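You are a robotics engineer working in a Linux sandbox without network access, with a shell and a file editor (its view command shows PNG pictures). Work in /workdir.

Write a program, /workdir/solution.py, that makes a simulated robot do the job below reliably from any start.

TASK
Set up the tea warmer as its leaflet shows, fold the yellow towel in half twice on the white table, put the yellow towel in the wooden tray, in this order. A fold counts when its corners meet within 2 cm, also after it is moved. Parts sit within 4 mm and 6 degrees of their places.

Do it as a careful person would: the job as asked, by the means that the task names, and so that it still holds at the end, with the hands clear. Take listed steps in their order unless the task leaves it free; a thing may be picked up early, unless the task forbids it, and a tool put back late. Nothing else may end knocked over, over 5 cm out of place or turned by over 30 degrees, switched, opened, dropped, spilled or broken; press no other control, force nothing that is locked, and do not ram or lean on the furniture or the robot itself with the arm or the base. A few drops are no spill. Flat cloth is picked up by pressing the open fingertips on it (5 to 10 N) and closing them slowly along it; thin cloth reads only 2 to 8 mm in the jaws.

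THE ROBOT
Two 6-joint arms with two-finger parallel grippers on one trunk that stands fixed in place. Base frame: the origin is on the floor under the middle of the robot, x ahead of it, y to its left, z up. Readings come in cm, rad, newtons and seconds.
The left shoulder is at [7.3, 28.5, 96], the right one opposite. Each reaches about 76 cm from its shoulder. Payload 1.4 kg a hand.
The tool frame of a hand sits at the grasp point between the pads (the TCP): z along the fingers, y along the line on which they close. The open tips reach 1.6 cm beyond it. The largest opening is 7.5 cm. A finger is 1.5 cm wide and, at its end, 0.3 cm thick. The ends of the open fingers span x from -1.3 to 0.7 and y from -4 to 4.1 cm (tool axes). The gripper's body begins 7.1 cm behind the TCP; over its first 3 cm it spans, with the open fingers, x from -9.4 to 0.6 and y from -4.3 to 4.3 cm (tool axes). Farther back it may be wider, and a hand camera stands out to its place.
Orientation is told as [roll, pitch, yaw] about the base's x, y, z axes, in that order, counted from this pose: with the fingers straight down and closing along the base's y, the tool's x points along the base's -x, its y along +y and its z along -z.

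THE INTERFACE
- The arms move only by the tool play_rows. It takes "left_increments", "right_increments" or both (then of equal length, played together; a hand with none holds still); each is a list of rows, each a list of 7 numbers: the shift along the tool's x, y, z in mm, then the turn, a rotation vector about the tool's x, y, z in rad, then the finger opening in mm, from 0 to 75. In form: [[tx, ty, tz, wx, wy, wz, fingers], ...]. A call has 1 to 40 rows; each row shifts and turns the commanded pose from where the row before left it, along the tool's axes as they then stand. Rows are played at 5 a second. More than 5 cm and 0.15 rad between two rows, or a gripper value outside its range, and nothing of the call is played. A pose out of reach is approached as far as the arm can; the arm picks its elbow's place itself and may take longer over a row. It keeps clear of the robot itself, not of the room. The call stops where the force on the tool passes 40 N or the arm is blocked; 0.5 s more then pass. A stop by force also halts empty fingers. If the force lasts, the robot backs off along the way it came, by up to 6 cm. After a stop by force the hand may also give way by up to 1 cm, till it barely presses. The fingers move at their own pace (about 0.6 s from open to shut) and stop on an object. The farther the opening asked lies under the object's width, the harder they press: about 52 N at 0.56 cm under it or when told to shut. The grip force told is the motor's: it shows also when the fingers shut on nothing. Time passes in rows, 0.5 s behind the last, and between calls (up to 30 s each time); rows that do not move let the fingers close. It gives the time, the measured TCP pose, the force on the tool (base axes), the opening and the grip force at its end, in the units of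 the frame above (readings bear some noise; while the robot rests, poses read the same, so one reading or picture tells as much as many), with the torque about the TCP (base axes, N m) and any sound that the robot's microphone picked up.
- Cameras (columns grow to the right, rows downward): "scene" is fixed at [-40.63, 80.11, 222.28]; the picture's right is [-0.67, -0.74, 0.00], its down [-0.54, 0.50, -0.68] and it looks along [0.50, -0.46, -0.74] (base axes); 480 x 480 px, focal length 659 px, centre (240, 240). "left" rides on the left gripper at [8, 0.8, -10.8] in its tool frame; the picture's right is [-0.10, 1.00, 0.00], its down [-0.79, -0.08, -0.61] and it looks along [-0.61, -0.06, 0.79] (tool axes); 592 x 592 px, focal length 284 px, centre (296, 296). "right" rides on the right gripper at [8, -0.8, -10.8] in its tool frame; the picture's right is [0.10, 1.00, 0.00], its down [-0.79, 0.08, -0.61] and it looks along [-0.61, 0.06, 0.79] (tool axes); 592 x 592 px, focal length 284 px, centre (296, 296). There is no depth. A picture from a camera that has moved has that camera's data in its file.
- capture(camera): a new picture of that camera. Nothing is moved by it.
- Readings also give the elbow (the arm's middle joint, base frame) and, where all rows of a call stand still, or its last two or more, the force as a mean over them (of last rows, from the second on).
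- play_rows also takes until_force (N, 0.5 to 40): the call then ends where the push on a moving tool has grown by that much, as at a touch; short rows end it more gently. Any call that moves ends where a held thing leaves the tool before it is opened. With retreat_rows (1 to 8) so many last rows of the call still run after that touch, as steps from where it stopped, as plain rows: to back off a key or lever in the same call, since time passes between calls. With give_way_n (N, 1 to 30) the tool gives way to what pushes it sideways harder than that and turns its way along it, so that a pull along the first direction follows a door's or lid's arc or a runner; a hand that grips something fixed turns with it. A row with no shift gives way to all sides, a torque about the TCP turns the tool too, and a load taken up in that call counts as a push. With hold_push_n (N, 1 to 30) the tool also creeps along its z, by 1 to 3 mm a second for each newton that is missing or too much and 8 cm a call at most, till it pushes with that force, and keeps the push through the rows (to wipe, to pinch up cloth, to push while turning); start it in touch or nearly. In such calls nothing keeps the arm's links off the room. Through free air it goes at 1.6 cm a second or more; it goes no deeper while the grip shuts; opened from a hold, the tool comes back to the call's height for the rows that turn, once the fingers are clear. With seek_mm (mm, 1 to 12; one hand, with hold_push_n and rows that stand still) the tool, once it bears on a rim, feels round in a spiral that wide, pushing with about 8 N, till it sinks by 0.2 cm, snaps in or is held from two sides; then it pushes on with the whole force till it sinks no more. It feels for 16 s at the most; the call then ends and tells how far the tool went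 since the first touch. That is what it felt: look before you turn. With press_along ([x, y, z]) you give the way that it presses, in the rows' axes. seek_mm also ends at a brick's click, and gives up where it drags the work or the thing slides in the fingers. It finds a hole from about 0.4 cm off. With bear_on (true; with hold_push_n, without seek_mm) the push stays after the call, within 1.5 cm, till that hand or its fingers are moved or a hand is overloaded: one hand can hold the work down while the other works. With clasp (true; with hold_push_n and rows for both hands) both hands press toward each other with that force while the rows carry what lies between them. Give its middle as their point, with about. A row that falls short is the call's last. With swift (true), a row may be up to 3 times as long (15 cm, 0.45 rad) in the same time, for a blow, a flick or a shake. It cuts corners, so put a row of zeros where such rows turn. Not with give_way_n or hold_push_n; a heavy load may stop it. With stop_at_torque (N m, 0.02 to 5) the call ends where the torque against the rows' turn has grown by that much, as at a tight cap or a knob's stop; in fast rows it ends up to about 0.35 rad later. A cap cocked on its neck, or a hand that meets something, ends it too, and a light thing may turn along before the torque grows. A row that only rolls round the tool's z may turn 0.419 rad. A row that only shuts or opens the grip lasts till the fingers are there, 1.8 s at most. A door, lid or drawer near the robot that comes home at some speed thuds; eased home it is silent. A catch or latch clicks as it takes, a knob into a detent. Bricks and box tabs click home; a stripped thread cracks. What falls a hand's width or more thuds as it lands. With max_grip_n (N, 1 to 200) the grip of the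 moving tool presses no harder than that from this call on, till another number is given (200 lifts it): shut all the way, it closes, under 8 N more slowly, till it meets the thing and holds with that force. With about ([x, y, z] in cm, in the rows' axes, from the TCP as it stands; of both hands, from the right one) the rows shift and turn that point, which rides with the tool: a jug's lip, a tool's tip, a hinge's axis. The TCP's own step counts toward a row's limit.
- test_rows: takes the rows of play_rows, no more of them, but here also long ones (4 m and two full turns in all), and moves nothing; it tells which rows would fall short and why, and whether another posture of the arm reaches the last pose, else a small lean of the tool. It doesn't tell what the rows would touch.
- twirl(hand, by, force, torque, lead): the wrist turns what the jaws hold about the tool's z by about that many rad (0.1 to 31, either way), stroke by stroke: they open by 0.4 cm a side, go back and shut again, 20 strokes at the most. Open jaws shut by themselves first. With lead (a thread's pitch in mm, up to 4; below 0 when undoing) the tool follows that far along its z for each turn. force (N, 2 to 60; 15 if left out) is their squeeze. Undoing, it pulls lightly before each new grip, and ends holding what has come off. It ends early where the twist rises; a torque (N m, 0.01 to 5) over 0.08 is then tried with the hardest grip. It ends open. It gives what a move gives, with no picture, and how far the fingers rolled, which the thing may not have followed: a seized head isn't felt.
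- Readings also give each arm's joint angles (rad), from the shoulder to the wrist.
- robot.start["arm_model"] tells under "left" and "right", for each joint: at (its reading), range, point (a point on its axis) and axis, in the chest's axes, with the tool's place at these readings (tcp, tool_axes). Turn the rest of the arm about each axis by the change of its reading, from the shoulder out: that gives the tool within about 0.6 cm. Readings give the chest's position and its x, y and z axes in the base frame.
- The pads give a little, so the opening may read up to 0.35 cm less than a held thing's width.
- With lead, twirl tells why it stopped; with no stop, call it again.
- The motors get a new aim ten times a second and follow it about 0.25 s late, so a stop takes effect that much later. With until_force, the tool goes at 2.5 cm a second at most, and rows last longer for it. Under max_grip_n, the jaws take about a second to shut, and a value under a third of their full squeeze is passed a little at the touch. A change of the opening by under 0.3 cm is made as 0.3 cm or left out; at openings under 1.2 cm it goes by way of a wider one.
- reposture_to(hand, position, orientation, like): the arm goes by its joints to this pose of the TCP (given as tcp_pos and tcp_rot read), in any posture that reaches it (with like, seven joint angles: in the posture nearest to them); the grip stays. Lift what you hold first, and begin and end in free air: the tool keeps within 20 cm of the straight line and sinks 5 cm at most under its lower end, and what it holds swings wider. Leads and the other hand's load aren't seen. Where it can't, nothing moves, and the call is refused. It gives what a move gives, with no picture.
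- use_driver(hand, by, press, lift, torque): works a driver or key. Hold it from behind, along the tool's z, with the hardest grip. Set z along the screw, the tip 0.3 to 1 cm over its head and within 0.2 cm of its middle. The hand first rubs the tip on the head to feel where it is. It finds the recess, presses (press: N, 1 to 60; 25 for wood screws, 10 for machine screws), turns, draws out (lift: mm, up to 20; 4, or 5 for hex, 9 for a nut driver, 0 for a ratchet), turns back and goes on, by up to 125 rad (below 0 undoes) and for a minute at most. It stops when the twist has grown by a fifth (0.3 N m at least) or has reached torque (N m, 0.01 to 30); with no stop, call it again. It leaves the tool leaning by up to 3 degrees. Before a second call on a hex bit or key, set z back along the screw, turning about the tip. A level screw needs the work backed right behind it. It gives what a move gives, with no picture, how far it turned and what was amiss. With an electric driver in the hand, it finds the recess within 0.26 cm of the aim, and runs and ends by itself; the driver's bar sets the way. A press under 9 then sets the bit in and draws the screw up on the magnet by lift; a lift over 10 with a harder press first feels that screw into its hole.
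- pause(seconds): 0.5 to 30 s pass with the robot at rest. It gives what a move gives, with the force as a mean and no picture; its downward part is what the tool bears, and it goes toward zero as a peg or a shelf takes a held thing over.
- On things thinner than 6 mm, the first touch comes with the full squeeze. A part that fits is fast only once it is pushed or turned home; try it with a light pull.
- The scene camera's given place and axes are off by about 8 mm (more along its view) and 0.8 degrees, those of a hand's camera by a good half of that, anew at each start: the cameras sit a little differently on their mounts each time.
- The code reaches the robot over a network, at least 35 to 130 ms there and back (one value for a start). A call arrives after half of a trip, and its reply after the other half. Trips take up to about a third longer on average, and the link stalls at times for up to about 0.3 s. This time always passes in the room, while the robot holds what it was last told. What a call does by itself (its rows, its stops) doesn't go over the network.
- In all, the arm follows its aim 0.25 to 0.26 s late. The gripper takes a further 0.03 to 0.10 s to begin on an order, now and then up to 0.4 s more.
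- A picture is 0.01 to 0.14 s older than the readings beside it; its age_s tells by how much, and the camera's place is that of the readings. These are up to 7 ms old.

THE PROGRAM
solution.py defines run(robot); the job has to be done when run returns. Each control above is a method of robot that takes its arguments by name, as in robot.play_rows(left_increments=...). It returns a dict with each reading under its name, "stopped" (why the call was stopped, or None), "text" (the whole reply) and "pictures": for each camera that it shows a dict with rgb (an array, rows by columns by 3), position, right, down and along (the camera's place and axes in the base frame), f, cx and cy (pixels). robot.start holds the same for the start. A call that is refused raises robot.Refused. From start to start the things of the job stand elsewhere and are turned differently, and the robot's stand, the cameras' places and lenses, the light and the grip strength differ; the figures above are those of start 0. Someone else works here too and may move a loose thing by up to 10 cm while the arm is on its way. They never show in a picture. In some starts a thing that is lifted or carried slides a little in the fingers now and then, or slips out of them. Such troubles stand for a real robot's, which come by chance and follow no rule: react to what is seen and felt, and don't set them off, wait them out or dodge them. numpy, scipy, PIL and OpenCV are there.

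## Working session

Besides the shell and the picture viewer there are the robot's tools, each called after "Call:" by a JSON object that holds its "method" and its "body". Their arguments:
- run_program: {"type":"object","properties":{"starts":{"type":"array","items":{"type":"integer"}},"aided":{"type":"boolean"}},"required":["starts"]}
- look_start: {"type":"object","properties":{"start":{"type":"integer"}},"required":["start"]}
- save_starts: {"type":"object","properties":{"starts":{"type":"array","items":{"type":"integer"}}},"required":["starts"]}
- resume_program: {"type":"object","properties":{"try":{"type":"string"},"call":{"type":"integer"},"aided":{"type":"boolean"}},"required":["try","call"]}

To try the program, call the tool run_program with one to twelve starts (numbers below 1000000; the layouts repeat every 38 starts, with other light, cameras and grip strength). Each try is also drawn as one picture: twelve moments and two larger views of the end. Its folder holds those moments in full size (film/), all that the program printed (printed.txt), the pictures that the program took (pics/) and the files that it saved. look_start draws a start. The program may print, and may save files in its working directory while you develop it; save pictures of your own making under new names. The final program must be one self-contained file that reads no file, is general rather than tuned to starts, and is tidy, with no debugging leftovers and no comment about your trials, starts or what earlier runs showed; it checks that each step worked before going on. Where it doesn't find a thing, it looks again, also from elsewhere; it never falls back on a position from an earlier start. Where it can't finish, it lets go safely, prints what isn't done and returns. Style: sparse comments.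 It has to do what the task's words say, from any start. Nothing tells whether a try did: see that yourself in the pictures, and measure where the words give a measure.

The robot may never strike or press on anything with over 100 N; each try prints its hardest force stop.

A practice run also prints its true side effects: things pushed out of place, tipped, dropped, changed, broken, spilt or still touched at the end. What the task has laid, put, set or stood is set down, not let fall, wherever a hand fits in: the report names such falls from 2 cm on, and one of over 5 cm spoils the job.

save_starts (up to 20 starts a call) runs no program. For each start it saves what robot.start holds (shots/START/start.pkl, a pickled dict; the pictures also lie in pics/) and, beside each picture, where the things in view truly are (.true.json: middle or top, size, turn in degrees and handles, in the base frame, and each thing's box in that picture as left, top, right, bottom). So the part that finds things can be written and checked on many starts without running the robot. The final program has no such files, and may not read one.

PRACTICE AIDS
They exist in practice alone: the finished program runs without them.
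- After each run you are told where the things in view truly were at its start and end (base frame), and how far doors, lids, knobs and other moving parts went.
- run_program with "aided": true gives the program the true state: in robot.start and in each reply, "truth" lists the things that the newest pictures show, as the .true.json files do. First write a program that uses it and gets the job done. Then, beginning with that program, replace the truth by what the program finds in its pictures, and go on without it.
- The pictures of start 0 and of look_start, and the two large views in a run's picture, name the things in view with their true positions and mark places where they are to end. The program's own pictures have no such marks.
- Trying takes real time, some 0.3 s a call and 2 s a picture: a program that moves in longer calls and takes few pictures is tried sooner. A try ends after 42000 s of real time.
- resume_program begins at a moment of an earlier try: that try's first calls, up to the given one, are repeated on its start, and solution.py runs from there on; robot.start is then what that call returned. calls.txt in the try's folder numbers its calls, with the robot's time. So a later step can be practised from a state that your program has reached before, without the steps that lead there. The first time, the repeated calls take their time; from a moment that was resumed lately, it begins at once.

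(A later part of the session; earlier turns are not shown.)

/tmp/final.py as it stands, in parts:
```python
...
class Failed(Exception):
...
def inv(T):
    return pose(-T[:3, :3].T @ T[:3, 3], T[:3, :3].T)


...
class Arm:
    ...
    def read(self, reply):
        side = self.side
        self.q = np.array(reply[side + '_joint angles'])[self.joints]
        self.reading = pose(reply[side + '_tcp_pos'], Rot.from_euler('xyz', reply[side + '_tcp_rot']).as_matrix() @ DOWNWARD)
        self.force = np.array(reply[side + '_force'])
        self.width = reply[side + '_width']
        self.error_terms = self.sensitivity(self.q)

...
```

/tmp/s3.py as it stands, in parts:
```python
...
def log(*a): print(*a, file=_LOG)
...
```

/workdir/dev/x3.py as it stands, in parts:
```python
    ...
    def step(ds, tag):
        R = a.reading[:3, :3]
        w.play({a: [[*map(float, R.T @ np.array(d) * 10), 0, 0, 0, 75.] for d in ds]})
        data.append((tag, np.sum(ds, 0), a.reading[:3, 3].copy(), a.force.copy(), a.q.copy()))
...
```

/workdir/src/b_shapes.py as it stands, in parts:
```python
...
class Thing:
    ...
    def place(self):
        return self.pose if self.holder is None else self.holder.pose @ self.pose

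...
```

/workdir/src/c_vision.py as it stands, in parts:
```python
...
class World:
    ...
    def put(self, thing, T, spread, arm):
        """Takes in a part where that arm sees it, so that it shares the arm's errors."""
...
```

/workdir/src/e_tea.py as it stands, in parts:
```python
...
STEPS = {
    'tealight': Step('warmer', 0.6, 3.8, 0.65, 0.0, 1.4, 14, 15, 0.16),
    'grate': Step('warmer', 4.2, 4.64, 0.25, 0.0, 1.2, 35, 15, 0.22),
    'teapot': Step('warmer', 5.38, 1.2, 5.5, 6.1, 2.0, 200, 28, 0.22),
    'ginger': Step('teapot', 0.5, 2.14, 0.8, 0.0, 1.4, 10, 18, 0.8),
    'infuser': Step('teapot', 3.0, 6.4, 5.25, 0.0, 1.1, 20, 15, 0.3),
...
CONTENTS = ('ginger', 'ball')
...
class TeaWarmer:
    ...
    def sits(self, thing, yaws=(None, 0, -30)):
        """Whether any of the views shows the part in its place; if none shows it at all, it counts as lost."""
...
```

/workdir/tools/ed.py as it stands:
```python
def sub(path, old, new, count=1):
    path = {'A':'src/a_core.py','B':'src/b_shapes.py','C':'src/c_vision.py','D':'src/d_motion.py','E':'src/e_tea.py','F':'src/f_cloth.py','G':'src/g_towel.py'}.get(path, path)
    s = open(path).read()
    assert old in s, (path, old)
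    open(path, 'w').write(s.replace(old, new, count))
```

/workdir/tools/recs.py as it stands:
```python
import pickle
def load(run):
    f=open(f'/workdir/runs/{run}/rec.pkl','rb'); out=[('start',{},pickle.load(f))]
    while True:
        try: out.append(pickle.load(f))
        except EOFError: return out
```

```bash
cd /workdir && sed -n '/! not seated teapot/,/== step infuser/p' runs/109_start159/dev.txt | cut -c1-190 | tail -82 | head -75; grep -E '^TRUTH' runs/109_start159/dev.txt | grep -o 'teapo[^|]*' | tr '\n' ' '; grep 'PLACED teapot' runs/109_start159/dev.txt
```

```text
  #197 t201 r n6 [ 50.36 -35.24  89.67] [ -5. -29.  56.] F [-1.2, 0.5, -2.9] w 1.12 57.1    2.1s
   travel right [ 50.08 -34.97  88.52] 54 height 90.0 miss [-0.38  0.12 -0.73]
  #198 capture {'camera': 'right'} 0.6s
     met warme:0.91/107 grate:0.83/77 teapo:0.92/73 teali:1.00/10 ball:0.98/48 infus:0.74/190  
  #199 t202 r n2 [ 50.02 -35.04  88.01] [ -4. -29.  56.] F [-3.2, 0.8, -3.4] w 1.12 56.8    1.3s
  #200 capture {'camera': 'right'} 0.6s
     met warme:0.95/103 grate:0.67/42 teapo:0.93/71 teali:1.00/10 ball:0.98/49 infus:0.75/188  
   hover [-0.09  0.12  1.13  0.16  0.46]
  #201 t204 r n2 [ 50.02 -35.24  87.29] [ -4. -29.  56.] F [1.9, -0.6, -2.1] w 1.12 57.0    1.3s
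  #202 t204 r n1 [ 49.9  -35.2   86.94] [ -4. -29.  56.] F [0.7, -0.1, -2.9] w 1.12 57.1    0.9s
  #203 t206 r n5 [ 49.93 -35.15  87.21] [ -4. -29.  56.] F [0.9, -0.3, -3.8] w 1.12 57.4    1.8s
  #204 capture {'camera': 'right'} 0.5s
     met warme:0.93/96 grate:0.75/24 teapo:0.90/67 teali:0.89/9 ball:0.98/48 infus:0.76/201  
   hover [-0.24  0.03  0.34 -0.2   0.34]
  #205 t207 r n1 [ 49.84 -35.1   87.19] [ -4. -29.  56.] F [-1.2, 1.2, -1.8] w 1.12 57.1    1.0s
  #206 t208 r n1 [ 50.05 -35.15  87.41] [ -4. -29.  56.] F [0.0, 0.4, -4.2] w 1.12 57.4    0.9s
  #207 capture {'camera': 'right'} 0.6s
     met warme:0.87/99 grate:0.56/32 teapo:0.88/67 teali:1.00/11 ball:0.98/47 infus:0.80/200  
   hover [-0.14  0.11  0.57  0.43  0.07]
  #208 t210 r n3 [ 50.11 -35.04  86.88] [ -4. -30.  56.] F [1.5, -0.8, -2.1] w 1.12 56.8 {'until_force': 7}   1.9s
  #209 capture {'camera': 'right'} 0.6s
     met warme:0.95/94 grate:0.76/21 teapo:0.87/71 teali:0.88/8 ball:0.98/51 infus:0.78/200  
   down [ 0.07  0.16  0.07 -0.02  0.49] drop 0.0 None
  #210 t211 r n2 [ 50.45 -35.09  87.16] [ -5. -30.  56.] F [0.4, 0.7, -0.1] w 1.82 0.1    1.4s
  #211 t212 r n4 [ 50.9  -34.95  91.43] [ -7. -31.  57.] F [0.0, -0.1, 0.3] w 1.82 0.1    1.3s
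  #212 capture {'camera': 'right'} 0.5s
     met warme:0.95/93 grate:0.69/16 teapo:0.86/109 ball:0.98/45 infus:0.75/143  
   PLACED teapot [ 0.13  0.01 -0.03  0.85  0.58]
TRUTH teali:-0.1,-0.1,0.0 | grate:-0.2,0.0,-0.0 y0 | teapo:0.0,0.0,-0.0 y10
== step ginger
   plan ginger 9.59 [-20.   0.  20.] 
  #213 test_rows {'right_increments': [[161.69409644310184, 48.056293442588796, 31.791263534142395, 0.5435668229847527, 0.19576637476730868, 1.1915442520640673, 18.0], [13.358156262236156, 0
  #214 t218 r n19 [ 41.13 -42.48  83.17] [ -1. -24. -21.] F [1.4, 0.6, 0.8] w 3.51 0.0    2.5s
   travel right [ 41.01 -42.26  82.49] -20 height 91.0 miss [-0.35 -0.08 -0.33]
  #215 capture {'camera': 'right'} 0.5s
     met warme:0.92/111 grate:0.70/37 lid:0.92/52 ginge:1.00/32 infus:0.60/20 lost ['teapot']
  #216 t220 r n4 [ 40.69 -42.54  79.49] [ -1. -23. -21.] F [0.0, 0.0, 0.5] w 3.51 0.0    0.9s
  #217 capture {'camera': 'right'} 0.5s
     met warme:0.97/98 grate:0.68/19 lid:0.74/47 ginge:1.00/35 infus:0.75/12  
  #218 t221 r n2 [ 40.62 -42.55  77.8 ] [ -1. -23. -21.] F [0.3, -0.5, 0.4] w 3.51 0.0    0.6s
  #219 capture {'camera': 'right'} 0.5s
     met warme:0.91/91 grate:0.92/12 lid:0.66/41 ginge:0.97/37  
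  #220 t222 r n1 [ 40.72 -42.62  76.92] [ -1. -23. -21.] F [-0.7, 0.1, 1.2] w 3.51 0.1    0.5s
  #221 capture {'camera': 'right'} 0.4s
     met warme:0.87/84 lid:0.64/36 ginge:0.97/37  
   at grip [ 0.01  0.08 -0.06]
  #222 t224 r n3 [ 40.79 -42.55  76.85] [ -1. -23. -21.] F [-0.2, 0.6, 0.1] w 2.08 9.0 {'max_grip_n': 10}   1.4s
   gripped 2.08
  #223 capture {'camera': 'right'} 0.5s
     met warme:0.84/82 lid:0.69/36 ginge:0.83/24  
  #224 t226 r n4 [ 40.51 -42.46  78.44] [ -1. -23. -21.] F [0.1, 0.6, -0.3] w 2.08 9.7    1.2s
  #225 capture {'camera': 'right'} 0.5s
     met warme:0.93/98 grate:0.62/16 lid:0.68/44 ginge:0.96/24  
  #226 t230 r n17 [ 54.2  -29.64  93.51] [ -1. -24.  -1.] F [-1.8, 0.6, 0.6] w 2.08 9.2    3.1s
   travel right [ 53.83 -29.58  92.67] 0 height 92.7 miss [-0.13  0.18 -0.38]
  #227 capture {'camera': 'right'} 0.5s
     met warme:0.70/81 grate:0.57/23 teapo:0.84/280 ginge:0.91/23 infus:0.93/107  
  #228 t231 r n2 [ 53.89 -29.31  91.92] [ -1. -23.  -1.] F [1.2, -0.2, 0.6] w 2.08 9.8    0.9s
  #229 capture {'camera': 'right'} 0.5s
     met warme:0.83/92 grate:0.58/26 teapo:0.85/264 ginge:0.86/22 infus:0.87/110  
   hover [-0.17  0.02  9.14  0.    1.57]
  #230 t232 r n1 [ 54.02 -29.3   91.78] [ -1. -23.  -1.] F [-1.0, 0.1, 0.7] w 2.08 8.9    0.7s
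  #231 t233 r n1 [ 54.14 -29.3   91.64] [ -1. -23.  -1.] F [0.4, -0.1, 0.4] w 2.08 8.8    0.6s
  #232 capture {'camera': 'right'} 0.5s
     wide grate 0.37 0.48
     met warme:0.70/100 teapo:0.81/278 ginge:0.91/22 infus:0.86/106 lost ['grate']
   hover [0.1  0.04 8.9  0.   1.3 ]
  #233 t238 r n7 [ 54.09 -29.34  89.54] [ -1. -23.  -1.] F [1.8, -0.4, 0.7] w 2.08 9.7 {'until_force': 7}   3.3s
  #234 capture {'camera': 'right'} 0.5s
     met warme:0.81/106 grate:0.50/28 teapo:0.79/275 ginge:0.56/18 infus:0.87/112  
  #235 t240 r n7 [ 54.03 -29.4   87.72] [ -1. -23.  -1.] F [-0.6, -0.2, 0.3] w 2.08 9.6 {'until_force': 7}   1.8s
  #236 capture {'camera': 'right'} 0.5s
     met warme:0.77/114 grate:0.50/36 teapo:0.81/269 infus:0.89/110 lost ['ginger']
   down [0.05 0.04 5.02 0.   1.22] drop 4.9 None
  #237 t242 r n2 [ 54.08 -29.38  87.65] [ -2. -23.  -0.] F [-0.3, 0.3, 0.6] w 2.78 0.0    1.0s
teapo:-0.2,0.0,-0.0 y1 teapo:0.0,0.0,-0.0 y10 teapo:0.0,0.0,-0.0 y10  teapo:0.0,0.0,-0.0 y10  teapo:0.1,-0.0,-0.0 y32  teapo:0.1,-0.0,-0.0 y32  teapo:0.1,-0.0,-0.0 y32  teapo:0.1,-0.0,-0.0 y32  teapo:0.1,-0.0,-0.0 y32     PLACED teapot [-0.1   0.02 -0.01  1.33  0.26]
   PLACED teapot [ 0.13  0.01 -0.03  0.85  0.58]
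   PLACED teapot [ 0.09 -0.04 -0.    1.04  0.28]
```

```bash
cd /workdir && python - <<'EOF'
import cv2,numpy as np,glob
d='runs/109_start159/'
fs=sorted(glob.glob(d+'ov_*.jpg'))
pick=[f for f in fs if int(f[-7:-4]) in (209,212,227)]+[fs[-1]]
import re
L=open(d+'dev.txt').read()
ims=[cv2.imread(f) for f in pick]
for f,im in zip(pick,ims): cv2.putText(im,f[-7:-4],(5,20),0,.7,(0,0,255),2)
cv2.imwrite('view/m.png',np.vstack([np.hstack(ims[:2]),np.hstack(ims[2:4])]))
EOF
python - <<'EOF'
import sys; sys.path.insert(0,'/workdir/tools')
from recs import load
R=load('109_start159'); last=None
for i,(n,k,r) in enumerate(R):
    for t in r.get('truth') or []:
        if t['name']=='green teapot' and (last is None or abs(t['yaw']-last)>1.5): print(i,n,t['yaw'],t['centre'],t['tilt']); last=t['yaw']
EOF
```

```text
0 start 180.0 [53.9, -52.0, 78.4] 0
161 play_rows -135.0 [53.3, -30.6, 85.9] 3
197 play_rows -126.0 [54.1, -29.6, 86.6] 1
282 play_rows -123.0 [54.0, -29.7, 83.8] 0
286 play_rows -103.0 [54.1, -29.6, 91.0] 1
```

View /workdir/view/m.png

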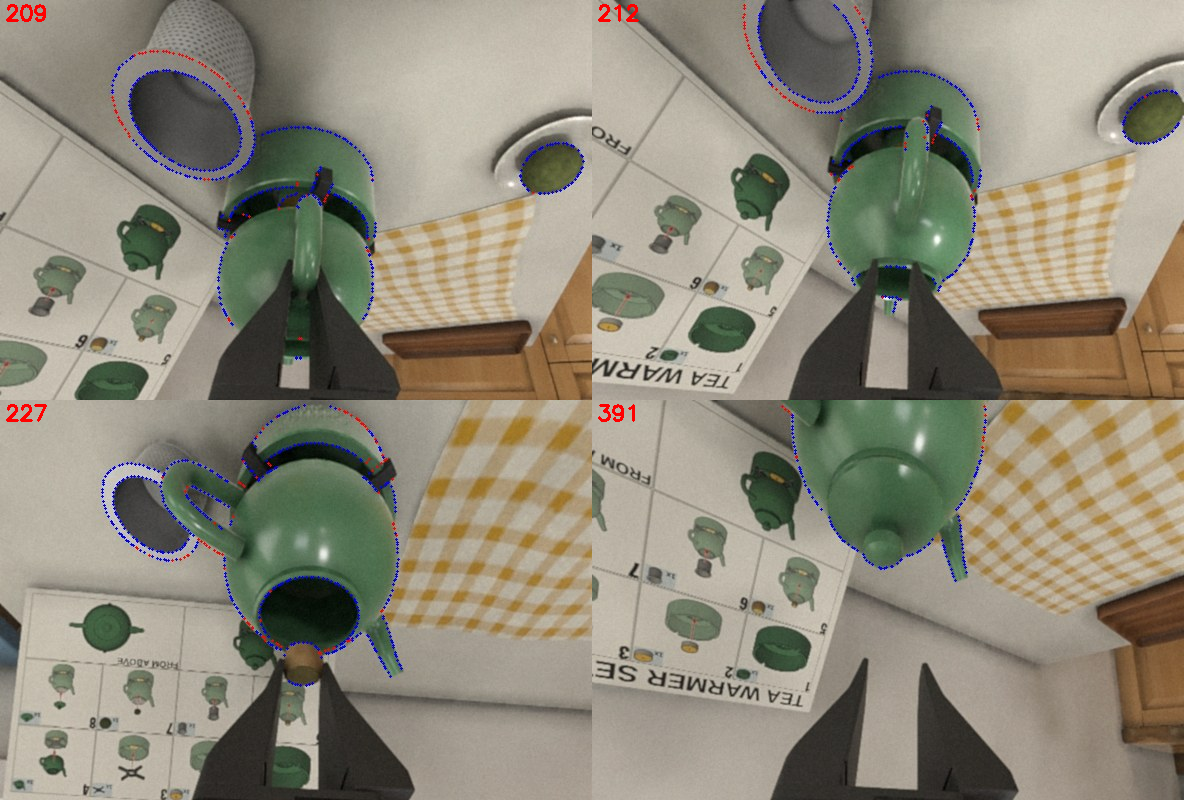

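```bash
cd /workdir && sed -n '120,428p' src/c_vision.py
```

```text
            step = np.linalg.solve(J.T @ (J * w[:, None]) + np.diag(prior), J.T @ (w * e) + prior * gap(view.pose, nominal))
            view.pose = nudged(view.pose, step)
        fits.append((view.pose, np.mean((abs(e) < 0.8) & (strength > 0.1))))
        if fits[-1][1] > 0.85:
            break
    return max(fits, key=lambda fit: fit[1])


# ---------------------------------------------------------------- what is where

OUTLINE_CHANNEL = {'green': GREEN, 'yellow': YELLOW, 'black': DARK, 'grey': DARK, 'olive': np.array([-0.3, 0.0, -0.7]),
                   'brown': np.array([0.4, -0.5, -0.5])}
ON_TABLE, PERCHED = (0.5, 0.5, 0.02, 0.002, 0.002, 0.04), (0.5, 0.5, 0.3, 0.05, 0.05, 0.04)


class World:
    """One Kalman filter over the arms' errors and the parts' poses, fed by edges in the hand cameras' pictures."""

    def __init__(self, arms):
        self.arms = arms
        self.things = all_things()
        self.slots, size = {}, 0
        for item, n in [(arm, len(Arm.SPREAD)) for arm in arms] + [(thing, 6) for thing in self.things.values()]:
            self.slots[item], size = slice(size, size + n), size + n
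        self.cov = np.eye(size)
        for arm in arms:
            self.forget(arm, Arm.SPREAD)

    def forget(self, item, spread):
        slot = self.slots[item]
        self.cov[slot], self.cov[:, slot] = 0, 0
        self.cov[slot, slot] = np.diag(np.square(spread))

    def loosen(self, thing, amount):
        """Allows for a shift on its base, or for a slide and a swing between the fingers."""
        if thing.holder is None:
            ways = np.diag([1, 1, 0, 0, 0, 0.1 * bool(thing.symmetry)])
        else:
            ways = np.diag([1, 0.2, 1, 0.04, 0.14, 0.04]) * ([1, 1, 1, 0, 0, 0] if thing.name == 'ball' else 1)
            ways[4, :3] = np.cross(ways[4, 3:], thing.pose[:3, 3])
        self.cov[self.slots[thing], self.slots[thing]] += ways.T @ ways * amount ** 2

    def arm_moved(self, arm, before):
        local = slice(self.slots[arm].stop - 6, self.slots[arm].stop)
        keep = arm.persistence(before)
        arm.errors[-6:] *= keep
        self.cov[local] *= keep
        self.cov[:, local] *= keep
        self.cov[local, local] += np.diag((1 - keep ** 2) * Arm.SPREAD[-6:] ** 2)

    def doubt(self, arm):
        """Allows for the hand lying much farther from its reading than the model tells."""
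        local = slice(self.slots[arm].stop - 6, self.slots[arm].stop)
        self.cov[local, local] += np.diag((5 * Arm.SPREAD[-6:]) ** 2)

    def put(self, thing, T, spread, arm):
        """Takes in a part where that arm sees it, so that it shares the arm's errors."""
        thing.pose, thing.holder = T, None
        self.forget(thing, spread)
        ray, link, first = T[:3, 3] - apply(arm.pose, arm.mount[:3, 3]), np.eye(len(self.cov)), self.slots[thing].start
        a = np.c_[np.eye(2), -ray[:2] / ray[2]]
        link[first:first + 2, self.slots[arm]] = np.c_[a, np.cross(T[:3, 3] - arm.pose[:3, 3], a)] @ arm.error_terms
        link[first + 5, self.slots[arm]] = arm.error_terms[5]
        self.cov = link @ self.cov @ link.T

    def hold(self, thing, arm):
        thing.pose, thing.holder = inv(arm.pose) @ thing.pose, arm
        self.forget(thing, (0.03, 0.1, 0.03, 0.005, 0.005, 0.005))

    def known(self):
        return [thing for thing in self.things.values() if thing.pose is not None]

    def trusted(self, view, *also):
        return [thing for thing in self.known() if thing in also or thing not in view.lost]

    def clearance(self, poses, opening, skip=(), held=None, fingers=COARSE_FINGER):
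        """For each pose of a hand, how far it and what it holds stay from the parts."""
        clouds = [both_fingers(fingers, opening), HAND_BODY] + ([apply(held.pose, held.tree.data[::5])] if held else [])
        slack = np.concatenate([np.full(len(cloud), s) for cloud, s in zip(clouds, (0.1, 0.6, 0.2))])
        T = np.array(poses)
        X = np.vstack(clouds) @ T[:, :3, :3].transpose(0, 2, 1) + T[:, None, :3, 3]
        room = np.where(slack > 0.5, X[..., 2] - TABLE - 1, 3.0)
        for thing in self.known():
            if thing.holder is None and thing not in skip:
                Y = apply(inv(thing.pose), X)
                near = (Y[..., 2] < thing.height + 3) & (norm(Y[..., :2], axis=2) < thing.radius + 3)
                distance = thing.tree.query(Y[near], distance_upper_bound=3.6)[0]
                room[near] = np.minimum(room[near], distance - np.broadcast_to(slack, near.shape)[near])
        return room.min(1)

    def snapshot(self):
        return self.cov.copy(), [arm.errors.copy() for arm in self.arms], [thing.pose for thing in self.things.values()]

    def restore(self, snapshot):
        self.cov = snapshot[0].copy()
        for arm, errors in zip(self.arms, snapshot[1]):
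            arm.errors = errors.copy()
        for thing, T in zip(self.things.values(), snapshot[2]):
            thing.pose = T

    def correct(self, x):
        for arm in self.arms:
            arm.errors = arm.errors + x[self.slots[arm]]
        for thing in self.known():
            thing.pose = nudged(thing.pose, x[self.slots[thing]])

    def rendering(self, view, arm, things):
        view.pose = arm.pose @ arm.mount
        labels = list(self.things.values())
        clouds = [(labels.index(thing) + 1, apply(thing.place, thing.cloud)) for thing in things]
        return render(view, clouds + [(HAND, apply(arm.pose, both_fingers(FINGER, arm.width)))])

    def visible_edges(self, view, arm, things):
        depths, labels = self.rendering(view, arm, [thing for thing in self.known() if not thing.covered])
        colours = np.array(['table'] + [thing.colour for thing in self.things.values()] + ['hand'] * HAND)
        near_hand = cv2.dilate((labels == HAND).astype(np.uint8), np.ones((3, 3)))
        found = {}
        for thing in things:
            T = thing.place
            E = thing.edges(apply(inv(T), view.pose[:3, 3]))
            X = apply(T, E[:, :3])
            u, n, _ = image_normals(view, X, E[:, 3:6] @ T[:3, :3].T)
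            depth = view.project(X)[1]
            outline = ~E[:, 6:].any(1)
            behind, within = colours[lookup(labels, u + 6 * n)], lookup(labels, u - 2 * n)
            ok = (u > 5).all(1) & (u[:, 0] < 587) & (depth > 3) & (lookup(near_hand, u, 1) == 0)
            ok &= (within == list(self.things).index(thing.name) + 1) & (lookup(depths, u) > depth - np.where(outline, 3.0, 1.0))
            ok &= ~outline | ((behind != thing.colour) & (behind != 'hand') & (lookup(depths, u + 6 * n) > depth - 0.5))
            E[outline, 6:] = OUTLINE_CHANNEL.get(thing.colour, 0)
            if thing.colour in ('black', 'grey'):
                E[outline & (behind == 'green'), 6:] = -GREEN
            if thing.colour == 'olive':
                E[outline & (behind == 'grey'), 6:] = YELLOW
            if ok.sum() >= 12:
                first = np.unique(np.c_[u[ok] // 4, outline[ok]], axis=0, return_index=True)[1]
                found[thing] = E[ok][first]
        return found

    def jacobian(self, arm, thing, X, a):
        """How the filter's terms move the part's points X along a, as seen from the hand."""
        J = np.zeros((len(X), len(self.cov)))
        J[:, self.slots[thing]] = np.c_[a, np.cross(X - thing.place[:3, 3], a)]
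        if thing.holder is arm:
            J[:, self.slots[thing]] = J[:, self.slots[thing]] @ np.kron(np.eye(2), arm.pose[:3, :3])
        else:
            J[:, self.slots[arm]] = -np.c_[a, np.cross(X - arm.pose[:3, 3], a)] @ arm.error_terms
        return J

    def rough_step(self, view, arm, things):
        """Tries out the three main ways in which the filter's errors can shift the picture."""
        rows, flows = [], []
        for thing, E in self.visible_edges(view, arm, things).items():
            E = E[::1 + len(E) // 30]
            X = apply(thing.place, E[:, :3])
            u, n, _ = image_normals(view, X, E[:, 3:6] @ thing.place[:3, :3].T)
            slopes = np.stack([view.project(X + d)[0] - u for d in 0.01 * np.eye(3)], 2) * 100
            rows.append(np.c_[u, n, E[:, 6:]])
            flows.append(self.jacobian(arm, thing, X.repeat(2, 0), slopes.reshape(-1, 3)))
        if not rows:
            return np.zeros(len(self.cov))
        (u, n, channels), root = np.split(np.vstack(rows), [2, 4], axis=1), np.linalg.cholesky(self.cov)
        shifts, sizes, ways = np.linalg.svd(np.vstack(flows) @ root, full_matrices=False)
        counts = np.minimum(sizes[:3] / np.sqrt(len(u)) * 1.6, (18, 12, 4)).astype(int)
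        tries = np.stack(np.meshgrid(*(np.arange(-k, k + 1) * 4 / (k + 0.5) for k in counts)), -1).reshape(-1, 3)
        at = u + (tries * sizes[:3] @ shifts[:, :3].T).reshape(len(tries), -1, 2)
        inner, outer = (cv2.remap(view.image, (at + s * n).astype(np.float32), None, cv2.INTER_NEAREST,
                                  borderMode=cv2.BORDER_REPLICATE) for s in (-3, 3))
        drop = ((inner - outer) * channels).sum(2)
        scores = ramp(np.where((channels > 0).all(1), abs(drop), drop), 0.03, 0.2).mean(1) - 0.012 * (tries ** 2).sum(1)
        return root @ (tries[scores.argmax()] @ ways[:3])

    def fit(self, view, arm, things, rough=False):
        """Updates the filter from one picture. Gives, for each part in view, the share of its edges that were met."""
        prior = np.linalg.inv(self.cov)
        x = self.rough_step(view, arm, things) if rough else np.zeros(len(self.cov))
        self.correct(x)
        for stage, widest in enumerate((12, 9, 7, 5, 4, 3, 2, 2) if rough else (28, 18, 11, 7, 4, 3, 2, 2)):
            view.pose = arm.pose @ arm.mount
            if stage in (0, 2, 4):
                edges = self.visible_edges(view, arm, things)
            info, pull, met = prior.copy(), -prior @ x, {}
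            for thing, E in edges.items():
                T = thing.place
                X = apply(T, E[:, :3])
                u, n, a = image_normals(view, X, E[:, 3:6] @ T[:3, :3].T)
                J = self.jacobian(arm, thing, X, a)
                reach = np.clip(3 * np.sqrt(((J @ self.cov) * J).sum(1)) + 2, 2, widest)
                e, strength = edge_offsets(view.image, u, n, E[:, 6:], reach)
                noise = np.hypot(0.35, 0.025 * norm(a, axis=1))
                w = ramp(strength, 0.025, 0.1) / (1 + (e / np.maximum(1.3 * noise, reach / 3)) ** 2) ** 2
                w *= min(1, 40 / len(E)) / noise ** 2
                info += J.T @ (J * w[:, None])
                pull += J.T @ (w * e)
                met[thing] = np.mean((strength > 0.04) & (abs(e) < 0.6 + 1.5 * noise))
            step = np.linalg.solve(info, pull)
            x += step
            self.correct(step)
        self.cov = np.linalg.inv(info)
        self.cov = (self.cov + self.cov.T) / 2
        for thing in self.known():  # what the linear model misses in a large correction
            self.loosen(thing, 0.3 * norm(x[self.slots[thing]][:2]))
        view.pose = arm.pose @ arm.mount
        view.edges = edges
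        return met

    def match(self, view, thing, E, origins, free):
        """Colour contrast across the edges E for each origin, scaled down where they are hidden."""
        steps = (-0.9, 0.5) if thing.colour in ('green', 'brown') and len(origins) > 1 else (-0.3, 0.3)
        inner, outer = (view.project(origins[:, None] + E[:, :3] + s * E[:, 3:6])[0] for s in steps)
        seen = lookup(free, inner) & lookup(free, outer)
        like = view.like(thing.colour)
        contrast = ((lookup(like, inner) - lookup(like, outer)) * seen).sum(1)
        score = contrast / np.maximum(seen.sum(1), 0.75 * len(E))
        if thing.colour == 'yellow':
            halo = view.project(origins[:, None] + around(17) * (thing.radius + 1.3) + UP)[0]
            seen = lookup(free, halo)
            score *= ramp((lookup(view.like('table'), halo) * seen).sum(1) / np.maximum(seen.sum(1), 1), 0.35, 0.65)
        return score

    def candidates(self, view, arm, thing, z, low, high):
        others = [other for other in self.known() if other is not thing and other.name != 'dish']
        free = self.rendering(view, arm, others)[1] == 0
        grid = np.stack(np.meshgrid(*[np.arange(-3.8, 4, 0.4)] * 2, [0.0]), -1).reshape(-1, 3)
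        tiles = np.stack(np.meshgrid(*(np.arange(a + 4, b + 3.9, 8) for a, b in zip(low, high)), [z]), -1).reshape(-1, 3)
        origins, scores = [tiles[:1]], [0]
        for tile in tiles[(abs(view.project(tiles)[0] - [296, 190]) < [380, 270]).all(1)]:
            E = thing.edges(view.pose[:3, 3] - tile, 1 if thing.symmetry in (90, 360) else None)
            E = E[~E[:, 6:].any(1)] if thing.outlined else E[~(E[:, 6:] > 0).all(1)]
            E = E[outermost(E, view.pose[:3, 3] - tile)] if thing.colour != 'black' else E
            origins.append(tile + grid)
            scores.append(self.match(view, thing, E[::max(1, len(E) // 45)], origins[-1], free))
        origins, scores = np.vstack(origins), np.hstack(scores) * 1.0
        scores *= ((origins[:, :2] > low) & (origins[:, :2] < high)).all(1)
        for _ in range(3):
            best = scores.argmax()
            if scores[best] < 0.45:
                return
            yield origins[best], scores[best]
            scores[norm(origins - origins[best], axis=1) < 3] = 0

    def scan_yaw(self, view, arm, thing):
        """Turns a part about its axis to where its notches, arms or handle show best."""
        free = self.rendering(view, arm, [])[1] == 0
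        origin = thing.place[:3, 3]
        if thing.name == 'warmer':
            u = view.project(origin + around(721)[:-1, None] * np.linspace(5.72, 6.0, 4)[:, None] + 5 * UP)[0]
            at = (u - 0.5).astype(np.float32)
            rim = np.log(cv2.remap(view.image, at[..., 0], at[..., 1], cv2.INTER_LINEAR).mean(1) + 0.05)
            seen = ndimage.minimum_filter1d(lookup(free, u).all(1), 21, mode='wrap')
            odd = ramp(norm(rim - ndimage.median_filter(rim, (61, 1), mode='wrap'), axis=1), 0.05, 0.25) * seen
            window = 1.5 * (abs(np.arange(-30, 31)) <= 10) - 0.5
            scores = ndimage.convolve1d(odd, window / 42, mode='wrap').reshape(4, -1).sum(0)
            yaws = np.arange(180) / 2
        else:
            yaws, scores = np.arange(0, thing.symmetry, thing.symmetry / 90), []
            for yaw in yaws:
                R = turn(UP * np.radians(yaw))
                E = thing.edges((view.pose[:3, 3] - origin) @ R)
                E = E[norm(E[:, :2], axis=1) > (2.6 if thing.name == 'grate' else 6.0)][::3]
                scores.append(self.match(view, thing, np.c_[E[:, :3] @ R.T, E[:, 3:6] @ R.T], origin[None], free)[0])
        return yaws[np.argmax(scores)]

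    def best_of(self, view, arm, thing, poses, keep=False):
        """Fits the part from each of the poses and takes the one whose edges are met best."""
        before, fits = self.snapshot(), []
        for T in ([None] if keep else []) + poses:
            self.restore(before)
            if T is not None:
                self.put(thing, T, ON_TABLE if T[2, 3] < TABLE + 0.5 else PERCHED, arm)
            share = self.fit(view, arm, self.trusted(view, thing)).get(thing, 0)
            fits.append(((share - 0.7) * len(view.edges.get(thing, ())) + 8 * (T is None), share, self.snapshot()))
        _, share, state = max(fits, key=lambda fit: fit[0])
        self.restore(state)
        return share

    def turns(self, view, arm, thing):
        """The ways in which the part may be turned."""
        yaw = self.scan_yaw(view, arm, thing) if thing.colour in ('green', 'black') else 0.0
        return [upright(thing.pose[:3, 3], yaw + more) for more in range(0, thing.symmetry, 180)]

    def find(self, view, arm, thing, low, high, z=TABLE, needed=0.42):
        """Searches a rectangle for a part standing at height z and takes the best fit into the filter."""
        thing.pose, thing.holder = None, None
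        before, best = self.snapshot(), (needed, None)
        for origin, score in list(self.candidates(view, arm, thing, z, low, high)):
            if score < best[0]:
                break
            self.restore(before)
            poses = [pose(origin)]
            if thing.symmetry:
                self.put(thing, poses[0], ON_TABLE, arm)
                if thing.colour == 'green':
                    self.fit(view, arm, self.trusted(view, thing))
                poses = self.turns(view, arm, thing)
                self.restore(before)
            share = self.best_of(view, arm, thing, poses)
            log('     cand', thing.name, origin, round(score, 2), round(share, 2))
            if share ** 2 * score > best[0]:
                best = share ** 2 * score, self.snapshot()
        self.restore(best[1] or before)
        return best[1] is not None


def outermost(E, eye):
    """Which edges lie on the hull of the whole figure."""
    rays = E[:, :3] - eye
    rays = rays[:, :2] / rays[:, 2:]
    sides = ConvexHull(rays).equations
    return (rays @ sides[:, :2].T + sides[:, 2]).max(1) > -0.15 / eye[2]
```

```bash
cd /workdir && sed -n '/! not seated teapot/,/#197/p' runs/109_start159/dev.txt | grep -vE '^  #' | cut -c1-190
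```

```text
! not seated teapot
   travel right [ 53.64 -28.88  98.62] 0 height 98.6 miss [-0.17  0.02 -0.53]
     wide warmer 0.42 0.73
     met warme:0.77/30 teapo:0.89/245 infus:1.00/135 lost ['grate']
   study teapot -134.1 [np.float64(48.0)]
   plan teapot 16.79 [45.89 44.82 30.  ] {np.int64(0): 2.5, np.int64(1): 2.5}
   travel right [ 49.47 -34.34  92.56] 46 height 99.2 miss [-0.03  0.02  0.17]
     wide warmer 0.12 0.91
     met warme:0.90/100 teapo:0.94/103 ball:0.98/50 infus:0.83/160  
     met warme:0.92/101 grate:0.86/7 teapo:0.88/107 teali:0.67/6 ball:0.92/53 infus:0.76/187  
     met warme:0.87/105 grate:0.58/12 teapo:0.92/95 teali:0.86/7 ball:0.93/40 infus:0.71/192  
     met warme:0.88/101 grate:0.71/17 teapo:0.86/92 teali:0.75/8 ball:0.83/36 infus:0.72/187  
   at grip [-0.05  0.07  0.03]
   gripped 1.12
     met warme:0.88/103 grate:0.74/19 teapo:0.85/68 teali:0.89/9 ball:0.84/44 infus:0.71/187  
     met warme:0.88/111 grate:0.69/54 teapo:0.94/69 teali:1.00/11 ball:0.98/56 infus:0.72/181  
```

```bash
cd /workdir && grep -n "fixed\|covered" src/b_shapes.py && cat > /tmp/e5.py <<'EOF'
import sys; sys.path.insert(0,'/workdir/tools')
from ed import sub
sub('C','0.1 * bool(thing.symmetry)])','0.1 * bool(thing.symmetry and not thing.pinned)])')
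sub('E','''        across = 0.28 if thing is self.placed[-1] is self.things['teapot'] else 0.6  # seats centre the other parts
        askew = 4 if thing is self.placed[-1] else 12  # under the pot, the warmer's notches hardly show
''','''        across, askew = (0.28, 4) if thing is self.placed[-1] else (0.37, 5.5)
        if thing.name != 'teapot':  # seats centre the other parts
            across = 0.6
''')
sub('E','''            if thing.name in CONTENTS:
                if self.sits(self.things[STEPS[thing.name].base]):
                    return
                raise Failed('the %s has shifted' % STEPS[thing.name].base)
            if self.sits(thing):
                return
            log('! not seated', thing.name)
            self.placed.remove(thing)
            self.loose.append(thing)
        raise Failed('the %s is not in its place' % thing.name)
''','''            if thing.name == 'ball' and not self.sits(self.things['infuser']):
                raise Failed('the infuser has shifted')
            if thing.name in CONTENTS or self.sits(thing):
                return
            log('! not seated', thing.name)
            self.placed.remove(thing)
            self.loose.append(thing)
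        raise Failed('the %s is not in its place' % thing.name)

    def keep_seated(self, pot):
        """What goes into the pot may nudge it; it is then set down anew, with all that it holds."""
        riders = {thing: inv(pot.pose) @ thing.pose for thing in (self.things['infuser'], self.things['lid']) if thing in self.placed}
        if self.sits(pot):
            return
        log('! pot shifted')
        for rider in riders:
            rider.pose = None
        self.placed.remove(pot)
        self.loose.append(pot)
        self.place(pot)
        for rider, T in riders.items():
            self.world.put(rider, pot.pose @ T, (0.15, 0.15, 0.1, 0.01, 0.01, 0.02), self.arm)
''')
sub('E','''        for name in STEPS:
            log('== step', name)
            self.place(self.things[name])
''','''        for name, step in STEPS.items():
            log('== step', name)
            self.place(self.things[name])
            self.warmer.pinned = self.things['grate'].pinned = name != 'tealight'  # the pot will hide how they are turned
            if step.base != 'warmer':
                self.keep_seated(self.things['teapot'])
''')
EOF
python /tmp/e5.py; grep -n "class Thing" -A16 src/b_shapes.py
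```

```text
80:        self.covered = self.fixed = False
68:class Thing:
69-    """A rigid part. Its pose is that of its bottom centre, in the world or in the hand that holds it."""
70-
71-    def __init__(self, name, colour, outlined, plain=(), marks=(), symmetry=0, cut=None):
72-        self.name, self.colour, self.outlined, self.symmetry = name, colour, outlined, symmetry
73-        self.cut = cut or (lambda X, margin: np.zeros(len(X), bool))
74-        self.marks = np.vstack([np.zeros((0, 12)), *marks])
75-        cloud = np.vstack([points.reshape(-1, 3) for points, _ in (*outlined, *plain)])
76-        self.cloud = thinned(cloud[~self.cut(cloud, 0.0)], 0.1)
77-        self.radius, self.height = norm(self.cloud[:, :2], axis=1).max(), self.cloud[:, 2].max()
78-        self.tree = cKDTree(thinned(self.cloud, 0.2))
79-        self.pose, self.holder = None, None
80-        self.covered = self.fixed = False
81-
82-    @property
83-    def place(self):
84-        return self.pose if self.holder is None else self.holder.pose @ self.pose
```

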